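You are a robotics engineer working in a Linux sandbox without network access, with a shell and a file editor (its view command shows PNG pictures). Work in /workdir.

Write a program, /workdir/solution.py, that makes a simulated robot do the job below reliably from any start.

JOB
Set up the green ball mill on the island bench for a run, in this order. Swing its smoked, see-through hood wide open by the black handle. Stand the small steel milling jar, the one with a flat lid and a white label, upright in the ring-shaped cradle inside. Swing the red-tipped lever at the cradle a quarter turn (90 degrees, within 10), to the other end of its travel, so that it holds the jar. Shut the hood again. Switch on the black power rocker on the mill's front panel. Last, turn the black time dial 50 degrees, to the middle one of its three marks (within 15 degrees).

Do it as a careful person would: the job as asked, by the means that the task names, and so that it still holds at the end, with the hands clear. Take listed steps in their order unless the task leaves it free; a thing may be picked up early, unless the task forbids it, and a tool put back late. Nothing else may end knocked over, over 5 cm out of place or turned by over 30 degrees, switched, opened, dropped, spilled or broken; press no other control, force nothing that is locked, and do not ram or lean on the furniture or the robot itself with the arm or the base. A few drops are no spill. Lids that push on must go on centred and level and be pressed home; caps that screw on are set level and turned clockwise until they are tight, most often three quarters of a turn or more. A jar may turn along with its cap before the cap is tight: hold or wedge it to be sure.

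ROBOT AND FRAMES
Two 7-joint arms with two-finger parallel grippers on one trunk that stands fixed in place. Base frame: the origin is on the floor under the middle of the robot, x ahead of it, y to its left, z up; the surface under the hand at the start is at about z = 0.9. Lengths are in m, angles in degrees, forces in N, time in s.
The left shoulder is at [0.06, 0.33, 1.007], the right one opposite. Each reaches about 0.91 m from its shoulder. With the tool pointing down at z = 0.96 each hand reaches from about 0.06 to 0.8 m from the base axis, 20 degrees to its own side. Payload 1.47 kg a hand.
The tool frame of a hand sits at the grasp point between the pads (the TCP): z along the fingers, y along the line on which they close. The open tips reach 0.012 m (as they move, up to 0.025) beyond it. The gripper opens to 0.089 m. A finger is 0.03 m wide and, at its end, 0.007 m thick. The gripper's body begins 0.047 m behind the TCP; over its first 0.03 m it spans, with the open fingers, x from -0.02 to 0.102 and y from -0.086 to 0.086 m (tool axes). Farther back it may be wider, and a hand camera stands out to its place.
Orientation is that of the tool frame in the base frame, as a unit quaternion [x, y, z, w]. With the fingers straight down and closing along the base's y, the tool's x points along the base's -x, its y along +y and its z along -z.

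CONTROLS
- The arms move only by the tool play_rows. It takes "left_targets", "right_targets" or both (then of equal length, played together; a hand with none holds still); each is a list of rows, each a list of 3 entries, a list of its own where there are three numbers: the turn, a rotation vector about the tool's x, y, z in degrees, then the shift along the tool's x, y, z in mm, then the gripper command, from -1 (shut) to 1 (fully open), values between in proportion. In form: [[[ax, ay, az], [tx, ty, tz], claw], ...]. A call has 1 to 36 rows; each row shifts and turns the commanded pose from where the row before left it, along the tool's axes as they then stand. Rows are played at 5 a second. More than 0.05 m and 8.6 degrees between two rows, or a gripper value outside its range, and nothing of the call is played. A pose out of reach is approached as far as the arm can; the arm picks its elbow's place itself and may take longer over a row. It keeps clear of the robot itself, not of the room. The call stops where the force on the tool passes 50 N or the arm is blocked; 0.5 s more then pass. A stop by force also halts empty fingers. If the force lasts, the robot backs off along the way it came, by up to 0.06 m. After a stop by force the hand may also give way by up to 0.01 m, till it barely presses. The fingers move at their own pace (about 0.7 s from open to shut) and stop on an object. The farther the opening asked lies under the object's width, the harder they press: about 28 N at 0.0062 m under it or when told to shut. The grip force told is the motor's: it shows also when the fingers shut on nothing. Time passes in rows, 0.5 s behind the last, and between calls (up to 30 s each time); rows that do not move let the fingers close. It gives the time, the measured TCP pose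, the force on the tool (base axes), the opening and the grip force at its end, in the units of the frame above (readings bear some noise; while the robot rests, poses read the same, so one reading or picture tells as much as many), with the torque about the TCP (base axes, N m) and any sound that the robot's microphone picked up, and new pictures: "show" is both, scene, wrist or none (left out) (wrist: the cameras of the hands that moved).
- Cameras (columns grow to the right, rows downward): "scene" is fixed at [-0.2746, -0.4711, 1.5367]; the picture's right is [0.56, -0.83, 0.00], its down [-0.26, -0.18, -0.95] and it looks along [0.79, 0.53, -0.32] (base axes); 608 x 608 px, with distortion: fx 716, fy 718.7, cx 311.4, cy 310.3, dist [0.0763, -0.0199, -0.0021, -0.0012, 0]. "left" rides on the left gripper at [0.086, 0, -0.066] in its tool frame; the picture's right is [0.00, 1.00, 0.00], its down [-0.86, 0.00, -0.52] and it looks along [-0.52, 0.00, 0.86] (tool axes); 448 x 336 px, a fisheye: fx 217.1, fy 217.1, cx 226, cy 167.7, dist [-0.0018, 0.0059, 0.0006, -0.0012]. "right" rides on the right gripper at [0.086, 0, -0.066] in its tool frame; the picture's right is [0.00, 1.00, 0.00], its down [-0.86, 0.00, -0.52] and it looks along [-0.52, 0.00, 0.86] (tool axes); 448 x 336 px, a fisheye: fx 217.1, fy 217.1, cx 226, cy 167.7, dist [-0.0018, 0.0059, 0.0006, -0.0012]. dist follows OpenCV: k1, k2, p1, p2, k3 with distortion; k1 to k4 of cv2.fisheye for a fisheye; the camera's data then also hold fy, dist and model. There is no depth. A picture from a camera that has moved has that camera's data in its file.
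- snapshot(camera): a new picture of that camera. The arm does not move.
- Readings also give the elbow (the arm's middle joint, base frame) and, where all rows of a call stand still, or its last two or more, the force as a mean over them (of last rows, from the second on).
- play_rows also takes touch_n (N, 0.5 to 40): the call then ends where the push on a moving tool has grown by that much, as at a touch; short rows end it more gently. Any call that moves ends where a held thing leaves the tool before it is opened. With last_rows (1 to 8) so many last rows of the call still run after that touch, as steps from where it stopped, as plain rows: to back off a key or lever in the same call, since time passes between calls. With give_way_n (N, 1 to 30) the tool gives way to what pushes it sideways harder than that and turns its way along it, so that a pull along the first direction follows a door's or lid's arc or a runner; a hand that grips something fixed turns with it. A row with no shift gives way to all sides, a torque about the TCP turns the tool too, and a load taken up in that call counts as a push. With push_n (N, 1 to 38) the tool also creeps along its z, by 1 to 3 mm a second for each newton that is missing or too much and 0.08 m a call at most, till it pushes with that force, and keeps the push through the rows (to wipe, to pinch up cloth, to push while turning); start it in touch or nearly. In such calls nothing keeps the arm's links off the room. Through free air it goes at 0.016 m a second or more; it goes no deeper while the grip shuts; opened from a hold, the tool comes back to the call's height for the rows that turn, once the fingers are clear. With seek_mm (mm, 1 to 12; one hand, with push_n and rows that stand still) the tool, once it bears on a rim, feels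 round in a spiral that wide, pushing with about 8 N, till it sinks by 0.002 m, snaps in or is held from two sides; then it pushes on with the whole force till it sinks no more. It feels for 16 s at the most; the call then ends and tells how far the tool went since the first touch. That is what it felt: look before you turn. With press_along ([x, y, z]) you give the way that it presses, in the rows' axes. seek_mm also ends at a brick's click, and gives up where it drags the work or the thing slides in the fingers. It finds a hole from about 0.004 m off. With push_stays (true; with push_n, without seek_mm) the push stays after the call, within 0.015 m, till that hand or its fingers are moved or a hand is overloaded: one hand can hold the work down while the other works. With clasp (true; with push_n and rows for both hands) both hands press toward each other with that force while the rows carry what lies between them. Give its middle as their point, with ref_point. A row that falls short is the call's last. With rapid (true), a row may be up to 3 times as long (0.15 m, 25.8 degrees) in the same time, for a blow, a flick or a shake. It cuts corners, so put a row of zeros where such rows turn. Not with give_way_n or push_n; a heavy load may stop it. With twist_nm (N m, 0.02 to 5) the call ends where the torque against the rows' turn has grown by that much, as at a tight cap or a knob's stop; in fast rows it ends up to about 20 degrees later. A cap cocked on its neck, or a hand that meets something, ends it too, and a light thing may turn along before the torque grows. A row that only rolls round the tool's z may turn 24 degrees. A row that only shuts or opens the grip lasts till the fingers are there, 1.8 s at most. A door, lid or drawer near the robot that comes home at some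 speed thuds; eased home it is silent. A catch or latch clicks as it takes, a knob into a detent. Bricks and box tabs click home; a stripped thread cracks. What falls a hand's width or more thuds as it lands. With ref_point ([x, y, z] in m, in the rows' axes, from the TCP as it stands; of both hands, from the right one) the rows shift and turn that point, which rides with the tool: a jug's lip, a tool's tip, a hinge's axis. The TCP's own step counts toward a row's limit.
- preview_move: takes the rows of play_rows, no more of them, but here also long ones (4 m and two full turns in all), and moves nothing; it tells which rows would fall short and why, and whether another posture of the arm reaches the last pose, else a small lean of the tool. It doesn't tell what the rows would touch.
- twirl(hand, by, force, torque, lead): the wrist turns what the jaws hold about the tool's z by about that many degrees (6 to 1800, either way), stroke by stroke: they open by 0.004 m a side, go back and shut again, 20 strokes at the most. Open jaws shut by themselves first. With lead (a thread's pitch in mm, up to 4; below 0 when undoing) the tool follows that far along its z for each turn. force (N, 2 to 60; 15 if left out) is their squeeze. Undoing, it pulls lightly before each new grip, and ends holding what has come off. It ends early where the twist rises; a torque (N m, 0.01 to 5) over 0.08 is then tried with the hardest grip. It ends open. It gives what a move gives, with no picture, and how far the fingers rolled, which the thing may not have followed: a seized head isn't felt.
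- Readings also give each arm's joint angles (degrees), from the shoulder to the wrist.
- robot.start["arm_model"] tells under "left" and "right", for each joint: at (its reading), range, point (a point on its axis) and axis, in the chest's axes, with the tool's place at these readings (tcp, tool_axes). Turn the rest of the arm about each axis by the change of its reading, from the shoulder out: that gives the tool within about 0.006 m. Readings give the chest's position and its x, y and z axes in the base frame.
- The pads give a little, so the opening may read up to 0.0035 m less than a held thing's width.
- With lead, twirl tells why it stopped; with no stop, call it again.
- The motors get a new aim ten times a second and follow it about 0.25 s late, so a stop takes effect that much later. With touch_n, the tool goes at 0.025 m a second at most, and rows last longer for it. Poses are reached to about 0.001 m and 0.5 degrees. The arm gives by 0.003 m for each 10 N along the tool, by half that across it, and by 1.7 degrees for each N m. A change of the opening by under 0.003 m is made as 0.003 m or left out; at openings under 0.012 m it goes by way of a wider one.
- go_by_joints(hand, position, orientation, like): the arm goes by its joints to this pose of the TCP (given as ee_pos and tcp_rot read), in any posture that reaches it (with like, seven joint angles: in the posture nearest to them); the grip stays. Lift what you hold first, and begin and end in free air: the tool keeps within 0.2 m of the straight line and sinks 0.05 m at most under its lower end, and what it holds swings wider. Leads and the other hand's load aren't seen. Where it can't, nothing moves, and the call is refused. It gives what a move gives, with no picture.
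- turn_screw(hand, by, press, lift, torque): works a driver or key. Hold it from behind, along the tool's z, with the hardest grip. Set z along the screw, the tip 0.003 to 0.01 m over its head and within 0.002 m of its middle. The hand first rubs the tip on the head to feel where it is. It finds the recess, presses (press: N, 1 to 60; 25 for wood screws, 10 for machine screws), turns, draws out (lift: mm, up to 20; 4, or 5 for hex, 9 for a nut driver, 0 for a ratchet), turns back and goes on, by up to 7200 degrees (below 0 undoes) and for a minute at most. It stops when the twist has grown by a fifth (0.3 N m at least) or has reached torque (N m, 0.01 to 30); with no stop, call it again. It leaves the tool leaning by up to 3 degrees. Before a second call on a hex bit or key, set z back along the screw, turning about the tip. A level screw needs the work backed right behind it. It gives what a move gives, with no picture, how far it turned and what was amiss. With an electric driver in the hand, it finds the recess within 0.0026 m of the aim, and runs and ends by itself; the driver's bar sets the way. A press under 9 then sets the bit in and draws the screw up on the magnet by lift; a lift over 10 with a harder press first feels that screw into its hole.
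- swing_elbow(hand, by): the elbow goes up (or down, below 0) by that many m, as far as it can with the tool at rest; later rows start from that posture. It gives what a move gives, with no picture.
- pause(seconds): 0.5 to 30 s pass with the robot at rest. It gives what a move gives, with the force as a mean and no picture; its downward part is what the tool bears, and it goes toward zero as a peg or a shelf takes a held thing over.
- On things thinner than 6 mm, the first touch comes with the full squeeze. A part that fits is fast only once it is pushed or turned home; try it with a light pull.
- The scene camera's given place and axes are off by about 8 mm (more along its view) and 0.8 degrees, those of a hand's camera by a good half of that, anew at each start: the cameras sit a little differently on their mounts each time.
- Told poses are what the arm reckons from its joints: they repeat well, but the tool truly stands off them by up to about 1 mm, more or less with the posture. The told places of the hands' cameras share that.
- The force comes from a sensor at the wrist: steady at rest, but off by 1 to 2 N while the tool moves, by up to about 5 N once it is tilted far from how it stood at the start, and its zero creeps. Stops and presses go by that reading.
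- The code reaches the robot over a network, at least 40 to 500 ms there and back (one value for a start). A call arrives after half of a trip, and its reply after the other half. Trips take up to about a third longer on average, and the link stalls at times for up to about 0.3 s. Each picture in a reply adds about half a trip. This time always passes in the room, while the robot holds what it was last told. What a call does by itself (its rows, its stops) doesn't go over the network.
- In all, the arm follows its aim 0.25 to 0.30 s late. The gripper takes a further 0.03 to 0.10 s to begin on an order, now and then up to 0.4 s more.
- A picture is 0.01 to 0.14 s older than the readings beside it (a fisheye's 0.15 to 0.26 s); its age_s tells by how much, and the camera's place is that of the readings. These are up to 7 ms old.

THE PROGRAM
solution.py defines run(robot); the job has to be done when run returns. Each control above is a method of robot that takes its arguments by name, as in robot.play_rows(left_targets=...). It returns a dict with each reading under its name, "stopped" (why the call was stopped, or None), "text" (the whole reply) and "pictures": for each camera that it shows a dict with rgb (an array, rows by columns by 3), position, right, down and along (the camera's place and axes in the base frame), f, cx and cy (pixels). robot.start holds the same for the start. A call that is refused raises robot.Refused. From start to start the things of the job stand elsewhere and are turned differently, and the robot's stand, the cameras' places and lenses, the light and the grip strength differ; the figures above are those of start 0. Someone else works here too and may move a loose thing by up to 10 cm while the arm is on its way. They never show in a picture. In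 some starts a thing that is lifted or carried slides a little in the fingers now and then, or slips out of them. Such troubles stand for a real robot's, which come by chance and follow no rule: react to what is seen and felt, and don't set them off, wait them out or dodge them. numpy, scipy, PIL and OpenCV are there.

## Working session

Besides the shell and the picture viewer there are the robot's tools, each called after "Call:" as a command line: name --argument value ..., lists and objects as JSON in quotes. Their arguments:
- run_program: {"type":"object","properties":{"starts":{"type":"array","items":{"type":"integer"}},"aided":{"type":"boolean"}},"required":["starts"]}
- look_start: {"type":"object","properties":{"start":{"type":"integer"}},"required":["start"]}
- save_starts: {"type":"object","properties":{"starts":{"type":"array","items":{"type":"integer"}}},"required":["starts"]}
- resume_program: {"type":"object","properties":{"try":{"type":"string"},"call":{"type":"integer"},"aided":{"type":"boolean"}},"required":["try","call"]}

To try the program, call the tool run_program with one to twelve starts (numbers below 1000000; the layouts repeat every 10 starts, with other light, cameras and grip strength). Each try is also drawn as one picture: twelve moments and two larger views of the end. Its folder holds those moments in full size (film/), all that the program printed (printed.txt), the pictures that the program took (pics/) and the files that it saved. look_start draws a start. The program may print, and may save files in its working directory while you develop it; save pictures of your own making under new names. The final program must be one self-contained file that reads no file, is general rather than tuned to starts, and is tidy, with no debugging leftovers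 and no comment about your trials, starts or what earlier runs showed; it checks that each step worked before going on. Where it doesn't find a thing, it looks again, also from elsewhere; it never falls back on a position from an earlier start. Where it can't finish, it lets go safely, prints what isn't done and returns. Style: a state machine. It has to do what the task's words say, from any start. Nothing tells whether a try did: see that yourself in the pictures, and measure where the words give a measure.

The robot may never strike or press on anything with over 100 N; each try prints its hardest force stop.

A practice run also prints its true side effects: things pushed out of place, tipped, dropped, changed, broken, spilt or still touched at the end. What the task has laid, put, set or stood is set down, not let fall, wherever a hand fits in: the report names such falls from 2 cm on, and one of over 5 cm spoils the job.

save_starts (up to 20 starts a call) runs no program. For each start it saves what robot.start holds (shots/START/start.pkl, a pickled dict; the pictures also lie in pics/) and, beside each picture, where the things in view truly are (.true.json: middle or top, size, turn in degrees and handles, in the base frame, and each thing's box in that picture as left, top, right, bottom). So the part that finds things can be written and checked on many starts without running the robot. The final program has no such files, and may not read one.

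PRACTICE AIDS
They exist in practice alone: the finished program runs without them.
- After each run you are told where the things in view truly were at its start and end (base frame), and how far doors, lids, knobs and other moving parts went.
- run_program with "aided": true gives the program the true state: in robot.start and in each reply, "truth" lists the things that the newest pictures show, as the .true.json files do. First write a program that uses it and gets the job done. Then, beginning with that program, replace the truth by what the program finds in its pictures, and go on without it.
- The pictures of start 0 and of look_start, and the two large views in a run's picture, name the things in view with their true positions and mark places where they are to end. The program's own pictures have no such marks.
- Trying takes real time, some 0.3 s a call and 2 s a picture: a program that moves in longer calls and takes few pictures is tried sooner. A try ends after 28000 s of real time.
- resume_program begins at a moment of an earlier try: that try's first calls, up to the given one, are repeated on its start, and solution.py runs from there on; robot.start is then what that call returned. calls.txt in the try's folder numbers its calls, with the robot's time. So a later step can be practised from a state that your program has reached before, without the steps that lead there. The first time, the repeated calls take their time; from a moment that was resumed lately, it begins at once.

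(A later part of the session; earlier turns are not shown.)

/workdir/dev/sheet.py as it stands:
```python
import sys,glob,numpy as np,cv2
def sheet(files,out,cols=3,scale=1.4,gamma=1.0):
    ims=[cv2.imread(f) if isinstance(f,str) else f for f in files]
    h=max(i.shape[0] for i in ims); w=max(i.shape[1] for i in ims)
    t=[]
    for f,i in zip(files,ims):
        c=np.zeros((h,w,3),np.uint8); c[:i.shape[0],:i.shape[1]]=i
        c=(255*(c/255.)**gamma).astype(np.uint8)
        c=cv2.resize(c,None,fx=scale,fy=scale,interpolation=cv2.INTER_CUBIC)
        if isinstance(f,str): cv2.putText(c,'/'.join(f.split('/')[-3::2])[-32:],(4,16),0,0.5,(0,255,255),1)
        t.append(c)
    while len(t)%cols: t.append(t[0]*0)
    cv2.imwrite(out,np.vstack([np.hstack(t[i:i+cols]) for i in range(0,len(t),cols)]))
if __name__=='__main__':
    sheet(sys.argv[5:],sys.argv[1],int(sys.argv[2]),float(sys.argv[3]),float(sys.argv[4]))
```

```bash
cd /workdir && cat dev/core.py
```

```text
"""Set up the ball mill for a run: hood, jar, lever, hood, power rocker, time dial.

The hand cameras do all the looking. The mill is found by the edges of its front
panel, seen from several sides, which also tells how the camera sits on its mount.
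From then on poses are in the mill's frame: the origin is the middle of the hood's
hinge, x runs from the front panel to the back, y to the left and z up.
Lengths are in m, angles in degrees, forces in N.
"""
from collections import Counter, namedtuple
from enum import Enum
from itertools import product

import cv2
import numpy as np
from scipy.ndimage import gaussian_filter1d
from scipy.optimize import least_squares
from scipy.spatial.transform import Rotation

# ---------------------------------------------------------------- geometry

X, Y, Z = np.eye(3)
Pose = namedtuple("Pose", "position axes")
Outline = namedtuple("Outline", "points tangents outward")
Jar = namedtuple("Jar", "middle axis")  # the axis runs from the foot to the lid


def vec(*values):
    return np.array(values, float)


def unit(v):
    return v / (np.linalg.norm(v, axis=-1, keepdims=True) + 1e-12)


def dot(a, b):
    return np.sum(a * b, axis=-1)


def ramp(value, low, high):
    return np.clip((value - low) / (high - low), 0, 1)


def rot(axis, angle):
    return Rotation.from_rotvec(axis * np.radians(angle)).as_matrix()


def turn_between(a, b):
    """Rotation vector in degrees that takes axes a to axes b, in the axes a."""
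    return Rotation.from_matrix(a.T @ b).as_rotvec(degrees=True)


def aim(pitch, yaw=0.0, roll=0.0):
    """Tool axes with the fingers pitched down from +x; at roll 0 the camera is on top."""
    return rot(Z, yaw) @ rot(Y, pitch) @ np.column_stack([Z, -Y, X]) @ rot(Z, roll)


def backed(pose, distance, up=0.0):
    return Pose(pose.position - distance * pose.axes[:, 2] + up * Z, pose.axes)


def in_frame(frame, pose):
    """A pose of the base frame as seen from frame = (x, y, z, yaw)."""
    axes = rot(Z, frame[3])
    return Pose((pose.position - frame[:3]) @ axes, axes.T @ pose.axes)


def grid(*ranges):
    return np.stack(np.meshgrid(*ranges, indexing="ij"), -1).reshape(-1, len(ranges))


def circle(middle, radius, a, b, count):
    angles = np.linspace(0, 2 * np.pi, count, endpoint=False)[:, None]
    radial = np.cos(angles) * a + np.sin(angles) * b
    return Outline(middle + radius * radial, np.cos(angles) * b - np.sin(angles) * a, radial)


def segment(start, end, outward, count):
    points = np.linspace(start, end, count + 2)[1:-1]
    return Outline(points, np.tile(unit(end - start), (count, 1)), np.tile(outward, (count, 1)))


def joined(outlines):
    return Outline(*map(np.concatenate, zip(*outlines)))


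def picked(outline, which):
    return Outline(*(part[which] for part in outline))


# ---------------------------------------------------------------- the things' build

BENCH_HEIGHT = 0.9  # base frame, roughly
BENCH_Z, DECK_Z = -0.14, 0.0
BENCH_EDGE_X, MILL_FOOT_X, DECK_FRONT_X, MILL_HALF_WIDTH = -0.42, -0.293, -0.225, 0.21

PANEL_SLOPE = 31.1
PANEL_MIDDLE = vec(-0.263, 0, -0.062)
PANEL_RIGHT, PANEL_UP, PANEL_OUT = -Y, rot(Y, PANEL_SLOPE) @ Z, rot(Y, PANEL_SLOPE) @ -X

HANDLE = vec(-0.25, 0, 0.06)
HANDLE_THICKNESS = 0.010
HOOD_OPEN = 80.0

CRADLE = vec(-0.122, 0, 0.004)  # middle of its floor
CRADLE_DEPTH, CRADLE_RADIUS = 0.030, 0.023
LEVER_PIVOT = vec(-0.122, -0.05, 0.071)
LEVER_SET = 90.0

DIAL_RIGHT, DIAL_HEIGHT, DIAL_WIDTH = 0.11, 0.022, 0.024
ROCKER_RIGHT, ROCKER_ON_UP, ROCKER_HEIGHT = -0.10, 0.016, 0.011

JAR_HEIGHT, JAR_RADIUS, LID_HEIGHT, LID_RADIUS = 0.058, 0.020, 0.013, 0.022
JAR_PARTS = ((-JAR_HEIGHT / 2, JAR_HEIGHT / 2 - LID_HEIGHT, JAR_RADIUS),
             (JAR_HEIGHT / 2 - LID_HEIGHT, JAR_HEIGHT / 2, LID_RADIUS))

# Boxes (low corner, high corner) that the hand stays out of while the hood is open.
KEEP_OUT = np.array([
    [(-1.000, -1.000, -1.000), (1.000, 1.000, BENCH_Z)],   # bench
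    [(-0.275, 0.085, -0.072), (-0.250, 0.115, -0.035)],    # rocker
    [(-0.290, -0.185, -0.075), (-0.250, -0.095, -0.038)],  # dial and start button
    [(-0.153, -0.031, 0.000), (-0.030, 0.031, 0.035)],     # cradle
    [(-0.186, -0.060, 0.000), (-0.108, -0.040, 0.079)],    # lever
    [(-0.040, -0.175, 0.000), (0.100, 0.175, 0.260)],      # open hood
    [(-0.245, 0.315, -0.140), (0.100, 0.700, -0.045)],     # neighbour on the left: base,
    [(-0.190, 0.330, -0.140), (0.100, 0.700, 0.400)],      # frame,
    [(-0.285, 0.410, -0.110), (-0.240, 0.470, -0.055)],    # valve
    [(-0.295, 0.345, 0.110), (-0.150, 0.375, 0.235)],      # and handle
    [(-0.300, -0.700, -0.140), (0.100, -0.360, 0.200)],    # neighbour on the right
])

FULL_OPENING = 0.089
FINGER_HALF_WIDTH = 0.015


def on_panel(right, up, out):
    return (PANEL_MIDDLE + np.multiply.outer(right, PANEL_RIGHT)
            + np.multiply.outer(up, PANEL_UP) + np.multiply.outer(out, PANEL_OUT))


def panel_rectangle(half_width, bottom, top, out, sign, counts):
    """A rectangle on the panel; 'outward' points to its brighter side."""
    corners = [on_panel(r * half_width, u, out) for r, u in ((-1, bottom), (1, bottom), (1, top), (-1, top))]
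    normals = (-PANEL_UP, PANEL_RIGHT, PANEL_UP, -PANEL_RIGHT)
    return joined(segment(corners[i], corners[(i + 1) % 4], sign * normals[i], counts[i % 2]) for i in range(4))


PANEL_EDGES = joined([panel_rectangle(0.0598, -0.0112, 0.0147, 0.0041, -1, (20, 6)),    # display
                      panel_rectangle(0.2002, -0.0515, 0.0551, 0.0016, 1, (36, 12))])   # dark face


def tip_reach(opening):
    """How far the finger tips stand out beyond the grasp point."""
    return 0.025 - 0.013 * (opening / FULL_OPENING) ** 3


def hand_points(opening):
    """Points all over the gripper, in the tool frame."""
    tip = tip_reach(opening)
    fingers = [(x, side * (opening / 2 + bulge), tip - back)
               for x in (-FINGER_HALF_WIDTH, FINGER_HALF_WIDTH) for side in (-1, 1)
               for back, bulge in ((0, 0.007), (0.015, 0.010), (0.03, 0.016), (0.045, 0.026), (0.06, 0.036))]
    body = grid((-0.02, 0.02), np.linspace(-1, 1, 7) * (opening / 2 + 0.04), (-0.047, -0.077, -0.11))
    camera = grid((0.05, 0.08, 0.115), (-0.03, 0, 0.03), (-0.047, -0.075, -0.10))
    back = grid((-0.058,), (-0.03, 0, 0.03), (-0.075, -0.115))
    return np.vstack([fingers, body, camera, back])


def room_at(points):
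    """The least distance of the points from the bench, the mill and its neighbours."""
    x, y, z = points.T
    mill = np.max([(points - PANEL_MIDDLE) @ PANEL_OUT - 0.003, np.abs(y) - MILL_HALF_WIDTH,
                   z - DECK_Z, MILL_FOOT_X - x], axis=0)
    boxes = np.maximum(KEEP_OUT[:, 0] - points[:, None], points[:, None] - KEEP_OUT[:, 1]).max(-1)
    return min(mill.min(), boxes.min())


def room_for_hand(pose, opening):
    return room_at(pose.position + hand_points(opening) @ pose.axes.T)


def over_deck(point):
    return (point[..., 0] > DECK_FRONT_X) & (np.abs(point[..., 1]) < MILL_HALF_WIDTH)


def support_under(point):
    return DECK_Z if over_deck(point) else BENCH_Z


# ---------------------------------------------------------------- pictures

class View:
    """One fisheye picture of a hand camera, with the place it was taken from."""

    def __init__(self, picture, tool, opening):
        self.rgb = np.asarray(picture["rgb"], np.float32)
        self.log = cv2.GaussianBlur(np.log(self.rgb + 8), (0, 0), 0.9)
        self.focal = vec(picture["f"], picture.get("fy", picture["f"]))
        self.centre = vec(picture["cx"], picture["cy"])
        self.distortion = np.r_[picture["dist"][3::-1], 1.0]
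        axes = np.column_stack([picture["right"], picture["down"], picture["along"]])
        self.told = Pose(vec(*picture["position"]), Rotation.from_matrix(axes).as_matrix())
        self.tool, self.opening = tool, opening

    def place(self, frame, mount):
        """Express the view in a frame; mount is the camera's shift and turn (radians) on the hand."""
        position, axes = self.told
        camera = Pose(position + axes @ mount[:3], axes @ Rotation.from_rotvec(mount[3:]).as_matrix())
        self.eye, self.axes = in_frame(frame, camera)
        self.hand = in_frame(frame, self.tool)
        return self

    def project(self, points):
        local = (points - self.eye) @ self.axes
        across = np.hypot(local[..., 0], local[..., 1]) + 1e-12
        angle = np.arctan2(across, local[..., 2])
        scale = angle * np.polyval(self.distortion, angle * angle) / across
        return local[..., :2] * scale[..., None] * self.focal + self.centre

    def sees(self, points):
        """Which points lie in the picture and not behind the gripper."""
        pixels = self.project(points)
        seen = (np.all((pixels > 4) & (pixels < vec(*self.rgb.shape[1::-1]) - 5), axis=-1)
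                & (np.linalg.norm((pixels - self.centre) / self.focal, axis=-1) < 1.02))
        eye = (self.eye - self.hand.position) @ self.hand.axes
        rays = (points - self.eye) @ self.hand.axes
        for face in (FINGER_HALF_WIDTH + 0.002, 0, -FINGER_HALF_WIDTH):
            share = (face - eye[0]) / np.minimum(rays[..., 0], -1e-9)
            aside = np.abs(eye[1] + share * rays[..., 1]) - self.opening / 2
            behind = tip_reach(self.opening) + 0.003 - eye[2] - share * rays[..., 2]
            finger = (behind > 0) & (aside > -0.002) & (aside < 0.009 + 0.55 * behind)
            seen &= ~((share < 1) & (finger | (eye[2] + share * rays[..., 2] < -0.04)))
        return seen

    @staticmethod
    def read(image, pixels):
        flat = pixels.reshape(-1, 2).astype(np.float32)
        padded = np.pad(flat, ((0, -len(flat) % 1024), (0, 0))).reshape(-1, 1024, 2)
        values = cv2.remap(image, padded, None, cv2.INTER_LINEAR, borderMode=cv2.BORDER_REPLICATE)
        return values.reshape(-1, 3)[:len(flat)].reshape(pixels.shape[:-1] + (3,))

    def colour(self, points):
        """Logarithm of red, green and blue where the points show."""
        return self.read(self.log, self.project(points))

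    def brightness(self, points):
        return self.colour(points).mean(-1)

    def edges(self, outline, reach, brighter_outside):
        """Look across an outline for the nearest strong edges, up to reach pixels away.

        Gives their pixels, the directions of search, and where an edge was found.
        """
        pixels = self.project(outline.points)
        along = unit(self.project(outline.points + 1e-4 * outline.tangents) - pixels)
        normal = along[:, ::-1] * (-1, 1)
        normal *= np.sign(dot(normal, self.project(outline.points + 1e-4 * outline.outward) - pixels))[:, None]
        steps = np.arange(-reach - 1, reach + 1.01, 0.25)
        track = pixels[:, None] + normal[:, None] * steps[:, None]
        profile = np.mean([self.read(self.rgb, track + k * along[:, None]) for k in (-1, 0, 1)], axis=0)
        slope = 4 * gaussian_filter1d(profile, 3, axis=1, order=1, mode="nearest")
        strength = slope.mean(-1) if brighter_outside else np.sqrt(np.mean(slope ** 2, axis=-1))
        best = 4 + (strength * np.exp(-0.5 * (steps / reach) ** 2))[:, 4:-4].argmax(1)
        rows = np.arange(len(best))
        best += np.stack([strength[rows, best + k] for k in range(-3, 4)]).argmax(0) - 3
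        before, peak, after = (strength[rows, best + k] for k in (-1, 0, 1))
        shift = steps[best] + 0.125 * (before - after) / np.minimum(before - 2 * peak + after, -1e-6)
        found = (peak >= before) & (peak >= after) & (peak > 0.8 + 0.015 * profile.mean((1, 2)))
        return pixels + normal * shift[:, None], normal, found & self.sees(outline.points)


# ---------------------------------------------------------------- seeing the mill

def search_mill(view):
    """Rough frame of the mill from one picture, and how well the panel matches (0 to 1)."""
    view.place(np.zeros(4), np.zeros(6))
    sparse = picked(PANEL_EDGES, slice(None, None, 2))
    origins = grid(np.arange(0.55, 0.95, 0.006), np.arange(-0.4, 0.35, 0.006), [BENCH_HEIGHT - BENCH_Z])
    best = (0.0, None)
    for yaw in np.arange(-24, 25, 3):
        axes = rot(Z, yaw)
        display = origins + axes @ PANEL_MIDDLE
        contrast = view.brightness(display) - view.brightness(display - axes @ PANEL_UP * 0.03)
        likely = origins[(contrast > 0.3) & view.sees(display)]
        if len(likely):
            points, step = likely[:, None] + sparse.points @ axes.T, 0.006 * sparse.outward @ axes.T
            rise = view.brightness(points + step) - view.brightness(points - step)
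            scores = (np.tanh(rise / 0.4) * view.sees(points)).mean(1)
            if scores.max() > best[0]:
                best = (scores.max(), np.r_[likely[scores.argmax()], yaw])
    return best[1], best[0]


def fit_panel(views, frame, mount, frame_known=False):
    """Adjust the mill's frame and the camera's mount till the panel's edges fit all views.

    Gives both, and the share of the edges that agree in the worst view.
    """
    expected = np.r_[frame if frame_known else (*frame[:2], BENCH_HEIGHT - BENCH_Z, frame[3]), np.zeros(7)]
    spread = np.r_[(1e-4, 1e-4, 1e-4, 0.01) if frame_known else (0.1, 0.1, 0.004, 20),
                   0.004, 0.004, 0.008, 0.012, 0.012, 0.012, 1.0]
    values = np.r_[frame, mount, 0.0]

    def misses(trial, sightings):
        return [(dot(view.place(trial[:4], trial[4:10]).project(PANEL_EDGES.points) - pixels, normal)
                 - trial[10])[found] for view, (pixels, normal, found) in zip(views, sightings)]

    for reach in (14, 8, 4, 2, 2):
        sightings = [view.place(values[:4], values[4:10]).edges(PANEL_EDGES, reach, True) for view in views]
        scale = reach / 4

        def residuals(trial):
            miss = np.concatenate(misses(trial, sightings))
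            return np.r_[miss / (1 + (miss / scale) ** 2) ** 0.375, (trial - expected) / spread]

        values = least_squares(residuals, values, x_scale=np.minimum(spread, 1)).x
    shares = [np.sum(np.abs(miss) < 1) / max(view.sees(PANEL_EDGES.points).sum(), 60)
              for view, miss in zip(views, misses(values, sightings))]
    return values[:4], values[4:10], min(shares)


def hood_angle(view):
    """The hood's angle by its black handle, or None if the handle doesn't show."""
    angles = np.arange(-4, HOOD_OPEN + 4, 0.25)
    bar = HANDLE + np.outer(np.linspace(-0.03, 0.03, 13), Y)
    points = np.array([bar @ rot(Y, angle).T for angle in angles])
    beside = 0.0075 * unit(np.cross(points - view.eye, Y))
    inside = np.mean([view.brightness(points + k * beside) for k in (-0.3, 0, 0.3)], axis=0)
    darker = np.minimum(view.brightness(points + beside), view.brightness(points - beside)) - inside
    scores = (np.tanh(darker / 0.25) * view.sees(points)).mean(1)
    return angles[scores.argmax()] if scores.max() > 0.2 else None


def lever_angle(view):
    """The lever's angle by its red tip, or None if no red shows."""
    angles = np.arange(-30, 121, 1.0)
< truncated lines 337-594 >
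...       """Go through the poses. With touch, end where the push grows by that much, and tell if it did."""
        self.opening = self.opening if opening is None else opening
        legs = self.legs(way, step, turn)
        for first in range(0, len(legs), 36):
            rows, poses = zip(*legs[first:first + 36])
            stopped = self.play(list(rows), **({"touch_n": touch} if touch else {}))
            if stopped and touch:
                return True
            if stopped:
                raise Setback(stopped)
            if (np.linalg.norm(self.pose.position - poses[-1].position) > 0.015
                    or np.linalg.norm(turn_between(self.pose.axes, poses[-1].axes)) > 7):
                raise Setback(f"the {self.side} arm fell short of its pose")
        return False

    def grip(self, opening):
        self.opening = opening
        self.play([self.legs([], 1, 1)[0][0]])

    def look(self):
        picture = self.robot.snapshot(camera=self.side)["pictures"][self.side]
        return View(picture, self.base_pose, self.width).place(self.frame, self.mount)

    def face_forward(self):
        """Point the fingers down with the camera ahead, rolling the way that unwinds the wrist."""
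        model = self.robot.start["arm_model"][self.side]
        unwinding = -np.sign(self.told("joint angles")[6] * np.dot(model["axis"][6], model["tool_axes"][2]))
        position, axes = self.pose
        goal = aim(90)
        roll = np.degrees(np.arctan2(goal[:, 0] @ axes[:, 1], goal[:, 0] @ axes[:, 0]))
        if abs(roll) > 90 and np.sign(roll) != unwinding:
            roll += 360 * unwinding
        self.move(Pose(position, axes @ rot(Z, roll / 2)), Pose(position, goal))


# ---------------------------------------------------------------- poses of the work

def handle_grip(angle, open_pitch):
    """The hand on the handle at this angle of the hood: one finger above the bar, one below."""
    axes = aim(20 + (open_pitch - 20) * angle / HOOD_OPEN, 0, -90) @ rot(Y, -12)
    return backed(Pose(rot(Y, angle) @ (HANDLE - 0.005 * Y), axes), 0.012)


def lever_push(angle):
    """The shut fingers with their tips against the lever's red end, at this angle of the lever."""
    pitch, axes = 25, aim(25, 45)
    swing = rot(Z, -angle)
    way = swing @ Y
    lead = 0.007 * abs(way @ axes[:, 1]) + 0.009 * np.tan(np.radians(pitch)) * abs(way @ unit(X + Y))
    lower_edge = LEVER_PIVOT + swing @ vec(-0.05, -0.0075, -0.0045) - lead * way
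    return Pose(lower_edge - axes @ vec(-FINGER_HALF_WIDTH, 0, tip_reach(0)), axes)


def rocker_push(out):
    """The shut fingers with their upper edge over the rocker's 'I' half, this far out of the panel."""
    axes = aim(45)
    return Pose(on_panel(ROCKER_RIGHT, ROCKER_ON_UP, out) - axes @ vec(FINGER_HALF_WIDTH, 0, tip_reach(0)), axes)


def dial_grip(roll):
    return Pose(on_panel(DIAL_RIGHT, 0, DIAL_HEIGHT + 0.009), aim(PANEL_SLOPE, 0, roll))


def lid_grip(jar, pitch, yaw):
    """The hand on the upper end of a standing jar, shallow enough to clear the cradle's rim."""
    return backed(Pose(jar.middle + (JAR_HEIGHT / 2 - 0.008) * Z, aim(pitch, yaw)), 0.014)


def carrying(foot, axes, hold):
    """The hand's pose that puts a held, upright jar's foot there; hold is its middle in the tool frame."""
    return Pose(foot + JAR_HEIGHT / 2 * Z - axes @ hold, axes)


PARKED = {"left": Pose(vec(0.24, 0.46, 1.33), aim(90)), "right": Pose(vec(0.26, -0.36, 1.33), aim(90))}
FIRST_LOOKS = [Pose(vec(0.32, -0.12, 1.22), aim(45, yaw)) for yaw in (0, 30, -30)] + [
    Pose(vec(0.34, -0.05, 1.33), aim(55))]
SURVEY_LOOKS = [Pose(vec(-0.35, 0.00, 0.06), aim(42)),
                Pose(vec(-0.36, 0.12, 0.02), aim(18, -15, 25)),
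                Pose(vec(-0.34, 0.04, 0.09), aim(45, 30, -20)),
                backed(handle_grip(0, 20), 0.07)]
DECK_LOOK = Pose(vec(-0.185, 0.0, 0.135), aim(42, 20))
JAR_LOOKS = [Pose(vec(-0.32, 0.00, 0.10), aim(48, 15)),
             Pose(vec(-0.34, 0.19, 0.05), aim(45, 35)),
             Pose(vec(-0.37, 0.29, 0.02), aim(40, 45)),
             Pose(vec(-0.30, 0.22, 0.10), aim(35, 10)),
             DECK_LOOK,
             Pose(vec(-0.31, -0.12, 0.12), aim(50, -15))]
READY = Pose(vec(-0.31, 0.0, 0.17), aim(45, 10))
BESIDE_OPEN_HOOD = Pose(vec(-0.17, 0.0, 0.28), aim(30, 0, -70))


# ---------------------------------------------------------------- the job

class State(Enum):
    RAISE_HANDS = "raise the hands"
    FIND_MILL = "find the mill"
    OPEN_HOOD = "open the hood"
    CHECK_CRADLE = "see the open cradle"
    FIND_JAR = "find the jar"
    PICK_JAR = "pick up the jar"
    SEAT_JAR = "stand the jar in the cradle"
    SWING_LEVER = "swing the lever"
    SHUT_HOOD = "shut the hood"
    SWITCH_ON = "switch on the power"
    TURN_DIAL = "turn the time dial"
    DONE = "done"


class Job:
    """Each state is a method that does its step, checks it and names the next state."""

    def __init__(self, robot):
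        self.robot = robot
        self.left, self.right = Arm(robot, "left"), Arm(robot, "right")
        self.visits = Counter()
        self.bench = self.cradle = self.jar = self.hold = self.pitch = None
        self.jar_views = []

    def run(self):
        state = State.RAISE_HANDS
        while state is not State.DONE:
            self.visits[state] += 1
            print("STATE", state.value)
            try:
                state = getattr(self, state.name.lower())()
            except (Setback, self.robot.Refused) as why:
                print(f"Could not {state.value}: {why}")
                return

    def raise_hands(self):
        for arm in (self.left, self.right):
            position, axes = arm.pose
            parked = PARKED[arm.side].position
            arm.move(Pose(vec(*position[:2], max(position[2], 1.31)), axes), Pose(parked, axes))
            arm.face_forward()
        return State.FIND_MILL

    def find_mill(self):
        arm = self.right
        arm.frame = np.zeros(4)
        for pose in FIRST_LOOKS:
            arm.move(pose, opening=FULL_OPENING)
            views = [arm.look()]
            frame, match = search_mill(views[0])
            print("coarse", frame, match)
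            if match > 0.45:
                frame, mount, share = fit_panel(views, frame, arm.mount)
                print("fit", frame, mount, share)
                if share > 0.6:
                    break
        else:
            raise Setback("no front panel is seen")
        for pose in SURVEY_LOOKS:
            arm.frame, arm.mount = frame, mount
            if arm.reaches(pose):
                arm.move(pose)
                views.append(arm.look())
                frame, mount, share = fit_panel(views, frame, mount)
                print("fit", frame, mount, share)
                if share < 0.6:
                    raise Setback("the views of the panel disagree")
        if len(views) < 3:
            raise Setback("the panel can't be seen from enough sides")
        arm.frame, arm.mount = frame, mount
        self.bench = bench_colour(views)
        return State.OPEN_HOOD

    def open_pitch(self):
        """The steepest hold on the open hood's handle that leaves the arm some reach to spare."""
        for pitch in (30, 22, 14):
            if self.right.reaches(backed(handle_grip(HOOD_OPEN, pitch), -0.012)):
                return pitch
        raise Setback("the open hood's handle is out of reach")

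    def swing_hood(self, start, goal):
        """Take the handle, swing the hood to its stop, easing it home, and let go."""
        arm, pitch, way = self.right, self.open_pitch(), np.sign(goal - start)
        arm.move(backed(handle_grip(start, pitch), 0.05), opening=0.03)
        angle = hood_angle(arm.look())
        print("hood", angle, pitch)
        if arm.move(handle_grip(start, pitch), step=0.008, touch=8):
            raise Setback("the fingers met something at the handle")
        arm.grip(0)
        if not arm.holds(HANDLE_THICKNESS):
            raise Setback("the fingers missed the handle")
        near = goal - 6 * way
        arm.move(*(handle_grip(a, pitch) for a in np.linspace(start, near, 35)[1:]))
        arm.move(*(handle_grip(a, pitch) for a in np.linspace(near, goal + 3 * way, 26)[1:]), touch=8)
        held = arm.holds(HANDLE_THICKNESS)
        arm.grip(0.028)
        arm.move(backed(handle_grip(goal, pitch), 0.05), step=0.015)
        angle = hood_angle(arm.look())
        print("hood", angle, held)

    def open_hood(self):
        self.swing_hood(0, HOOD_OPEN)
        self.right.move(BESIDE_OPEN_HOOD)
        return State.CHECK_CRADLE

    def check_cradle(self):
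        self.right.move(DECK_LOOK, opening=FULL_OPENING)
        view = self.right.look()
        self.cradle = empty_cradle(view)
        print("cradle", self.cradle, lever_angle(view))
        if self.cradle is None:
            raise Setback("the cradle's ring is not seen")
        return State.FIND_JAR

    def find_jar(self):
        arm, views = self.right, []
        for pose in JAR_LOOKS:
            if arm.reaches(pose):
                arm.move(pose, opening=FULL_OPENING)
                views = views[-1:] + [arm.look()]
                self.jar = find_jar(views, self.bench) if len(views) > 1 else None
                if self.jar is not None:
                    print("jar", self.jar)
                    self.jar_views = views
                    return State.PICK_JAR
        raise Setback("the jar is not seen")

    def see_jar_again(self):
        jar, (share,) = fit_jar([self.right.look()], self.jar, self.bench)
        print("again", jar, share)
        if share < 0.5:
            return False
        self.jar = jar
        return True

    def pick_jar(self):
        arm = self.right
        if self.jar.axis[2] < 0.7:
            raise Setback("the jar is not upright")
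        options = []
        for pitch, yaw, opening in product((60, 52), range(-30, 91, 15), (0.08, 0.066)):
            grip = lid_grip(self.jar, pitch, yaw)
            room = min(room_for_hand(backed(grip, back), opening) for back in (0, 0.03, 0.06))
            if room > 0.005:
                cost = abs(pitch - 60) + 0.1 * abs(yaw - 40) + 200 * (0.08 - opening) + 1000 * max(0.018 - room, 0)
                options.append((cost, pitch, yaw, opening))
        for _, pitch, yaw, opening in sorted(options)[:12]:
            if arm.reaches(backed(lid_grip(self.jar, pitch, yaw), -0.01)):
                break
        else:
            raise Setback("no grip on the jar is in reach")
        print("grip", pitch, yaw, opening)
        arm.move(backed(lid_grip(self.jar, pitch, yaw), 0.05, up=0.02), opening=opening)
        if not self.see_jar_again():
            return State.FIND_JAR
        grip = lid_grip(self.jar, pitch, yaw)
        if arm.move(backed(grip, 0.03), grip, step=0.008, touch=6) or not self.see_jar_again():
            arm.move(backed(grip, 0.05, up=0.02))
            return State.FIND_JAR
        arm.grip(0)
        if not arm.holds(2 * LID_RADIUS):
            raise Setback("the fingers missed the jar")
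        self.pitch = pitch
        self.hold = (self.jar.middle - arm.pose.position) @ arm.pose.axes * (1, 0, 1)
        print("hold", self.hold)
        return State.SEAT_JAR

    def seat_jar(self):
        arm = self.right
        foot = self.jar.middle - JAR_HEIGHT / 2 * Z

        def at(place, yaw):
            return carrying(vec(*place), aim(self.pitch, yaw), self.hold)

        arm.move(backed(arm.pose, 0, up=0.02), step=0.01)
        low = BENCH_Z + 0.02
        front = min(foot[0], MILL_FOOT_X - 0.04)
        arm.move(Pose(arm.pose.position + (front - foot[0]) * X, arm.pose.axes),
                 at((front, 0.26, low), 20), at((-0.295, 0.26, low), 30), at((-0.295, 0.26, 0.02), 30),
                 at((-0.2, 0.16, 0.02), 45), at((-0.14, 0.09, 0.02), 60), step=0.03)
        view = arm.look()
        held = Jar(arm.pose.position + arm.pose.axes @ self.hold, Z)
        jar, (share,) = fit_jar([view], held, self.bench, freedom=(0.01, 0.01, 0.01))
        print("in hand", jar.middle - held.middle, share)
        above = self.cradle + (CRADLE_DEPTH + 0.01) * Z
        arm.move(at(above + 0.06 * Y, 60), at(above, 60), step=0.02)
        touched = arm.move(at(self.cradle - 0.008 * Z, 60), step=0.003, touch=5)
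        height = arm.pose.position[2] - at(self.cradle, 60).position[2]
        print("seat", touched, height)
        if not arm.holds(2 * LID_RADIUS) or height > 0.015:
            raise Setback("the jar did not go in")
        arm.grip(0.056)
        arm.move(backed(arm.pose, 0.015, up=0.04), step=0.015)
        arm.move(DECK_LOOK, opening=0)
        jar, (share,) = fit_jar([arm.look()], Jar(self.cradle + JAR_HEIGHT / 2 * Z, Z), self.bench)
        print("seated", jar.middle, share)
        return State.SWING_LEVER

    def swing_lever(self):
        arm = self.right
        start = lever_push(-14)
        arm.move(backed(start, 0.01, up=0.035), opening=0)
        arm.move(start, step=0.01)
        arm.move(*(lever_push(a) for a in np.arange(-10, 81, 4)))
        arm.move(*(lever_push(a) for a in np.arange(82, 112, 1.5)), touch=8)
        arm.move(backed(lever_push(70), 0, up=0.005), step=0.01)
        arm.move(DECK_LOOK)
        print("lever", lever_angle(arm.look()))
        return State.SHUT_HOOD

    def shut_hood(self):
        self.right.move(BESIDE_OPEN_HOOD, opening=0.03)
        self.swing_hood(HOOD_OPEN, 0)
        return State.SWITCH_ON

    def switch_on(self):
        arm = self.right
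        arm.move(rocker_push(0.08), opening=0)
        print("lit", display_lit(arm.look()))
        for force in (12, 22, 34):
            arm.move(rocker_push(ROCKER_HEIGHT + 0.008), step=0.02)
            arm.move(rocker_push(ROCKER_HEIGHT - 0.016), step=0.001, touch=force)
            arm.move(rocker_push(0.08), step=0.02)
            if display_lit(arm.look()):
                return State.TURN_DIAL
        raise Setback("the display stays blank")

    def turn_dial(self):
        arm = self.left
        self.right.move(READY, in_frame(self.right.frame, Pose(vec(0.28, -0.48, 1.31), aim(65, -10))))
        arm.move(Pose(vec(0.27, 0.08, 1.30), aim(60, -15)), opening=0.05)
        arm.frame = self.right.frame
        arm.move(Pose(on_panel(0.07, 0.02, 0.10), aim(35, -10)))
        views = [arm.look()]
        _, arm.mount, share = fit_panel(views, arm.frame, arm.mount, frame_known=True)
        print("left", arm.mount, share, pointer_angle(views[0]))
        arm.move(backed(dial_grip(-25), 0.045))
        print("pointer", pointer_angle(arm.look()))
        arm.move(dial_grip(-25), step=0.008, touch=8)
        arm.grip(0)
        arm.move(dial_grip(25), turn=4)
        arm.grip(0.05)
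        arm.move(backed(dial_grip(25), 0.045), step=0.015)
        print("pointer", pointer_angle(arm.look()))
        arm.move(Pose(on_panel(0.07, 0.02, 0.10), aim(35, -10)))
        print("pointer", pointer_angle(arm.look()))
        return State.DONE


def run(robot):
    Job(robot).run()
```

```bash
cd /workdir && cat dev/wrap.py && cat mk.sh && cat dev/replay.py && ls runs dev
```

```text
# ================= development wrapper =================
import pickle as _pk, time as _tm, traceback as _tb
np.set_printoptions(precision=4, suppress=True, linewidth=200)
class _Proxy:
    def __init__(s, r): s._r=r; s.start=r.start; s.Refused=r.Refused; s.log=[('start',{},r.start)]; s.n=0
    def __getattr__(s, name):
        f=getattr(s._r,name)
        def g(**k):
            s.n+=1
            rep=f(**k); s.log.append((name,k,rep))
            if name=='play_rows':
                h='left' if 'left_targets' in k else 'right'
                heard=[l for l in rep['text'].split('\n') if l.startswith('heard')]
                print(f"   #{s.n} {h[0]} n{len(k[h+'_targets'])} t{rep['time_s']} p{rep[h+'_ee_pos']} F{rep[h+'_wrist_force']} w{rep[h+'_width']} g{rep[h+'_grip_force']} q{[round(a) for a in rep[h+'_joint angles']]} e{[round(a,2) for a in rep[h+'_elbow']]}", *heard, rep['stopped'] or '')
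            elif name=='preview_move':
                if 'short' in rep['text']: print(f'   #{s.n} preview',rep['text'][:140])
            elif name=='snapshot':
                T={t['name']:t for t in rep.get('truth') or []}
                j=T.get('milling jar')
                print(f'   #{s.n} snap',{n.split()[-1]:T[n].get('now') for n in T if 'mill ' in n and 'now' in T[n] and 'button' not in n}, (j['centre'],j['tilt'],j['yaw']) if j else '')
            return rep
        return g
_run=run
def run(robot):
    p=_Proxy(robot); t0=_tm.process_time()
    try: _run(p)
    except Exception: print(_tb.format_exc()); raise
    finally:
        _pk.dump(p.log,open('log.pkl','wb')); print('cpu',round(_tm.process_time()-t0,1))
#!/bin/sh
cd /workdir && cat dev/core.py dev/wrap.py > solution.py && python3 -c "import ast;ast.parse(open('solution.py').read())"
"""Helpers to reload the views of a logged try."""
import sys,time,pickle,glob,re; sys.path.insert(0,'/workdir/dev'); sys.path.insert(0,'/workdir')
import core; from core import *
from sheet import sheet
np.set_printoptions(precision=4, suppress=True, linewidth=200)
PIV={0:(.722,-.09),1:(.722,-.14),2:(.672,-.09),3:(.672,-.04),4:(.772,-.09),5:(.722,-.09),6:(.772,-.09),7:(.772,-.14),8:(.772,-.09),9:(.722,-.09)}
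class Log:
    def __init__(s,d,fit=True):
        s.d=d; s.calls=pickle.load(open(d+'/log.pkl','rb')); s.start=int(d.rstrip('/').split('start')[-1]); s.P=vec(*PIV[s.start%10],1.04)
        s.views={}; s.truth={}; s.side={}; last=s.calls[0][2]
        for n,(name,k,rep) in enumerate(s.calls):
            if name=='snapshot':
                h=k['camera']
                s.views[n]=View(rep['pictures'][h],Pose(vec(*last[h+'_ee_pos']),Rotation.from_quat(last[h+'_tcp_rot']).as_matrix()),last[h+'_width'])
                s.truth[n]={t['name']:t for t in rep.get('truth') or []}; s.side[n]=h
            elif 'right_ee_pos' in rep: last=rep
        s.R=[n for n in s.views if s.side[n]=='right']
        if fit:
            vs=[s.views[n] for n in s.R[:5]]; fr,mo=np.r_[s.P,0],np.zeros(6)
            for i in range(1,6): fr,mo,sh=fit_panel(vs[:i],fr,mo)
            s.frame,s.mount,s.share=fr,mo,sh
            for v in s.views.values(): v.place(fr,mo)
            s.bench=bench_colour(vs)
    def local(s,p): return in_frame(s.frame,Pose(vec(*p),np.eye(3))).position
def draw(v,pts=(),at=None,S=4,size=440,gamma=0.7):
    im=cv2.resize((255*(v.rgb[...,::-1]/255.)**gamma).astype(np.uint8),None,fx=S,fy=S,interpolation=cv2.INTER_CUBIC)
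    for k,c in enumerate(pts):
        for p in (v.project(c) if c.shape[-1]==3 else c): cv2.circle(im,tuple(int(round(a)) for a in (p+.5)*S-.5),1,[(0,255,255),(255,0,255),(255,255,0)][k%3],-1)
    if at is not None:
        c=(v.project(at)*S).astype(int); im=cv2.copyMakeBorder(im,size,size,size,size,0); c=np.clip(c,0,[448*S,336*S])+size
        im=im[c[1]-size//2:c[1]+size//2,c[0]-size//2:c[0]+size//2]
    return im
dev:
cam.py
core.py
e1.py
e2.py
e3.py
e4.py
e5.py
fit0.py
lib0.py
ov.py
replay.py
sheet.py
t1.py
t2.py
t3.py
t4.py
t5.py
t6.py
t7.py
t8.py
t9.py
wrap.py

runs:
002_start0
003_start0
004_start0
005_start0
006_start2
006_start3
006_start7
007_start3
007_start7
```

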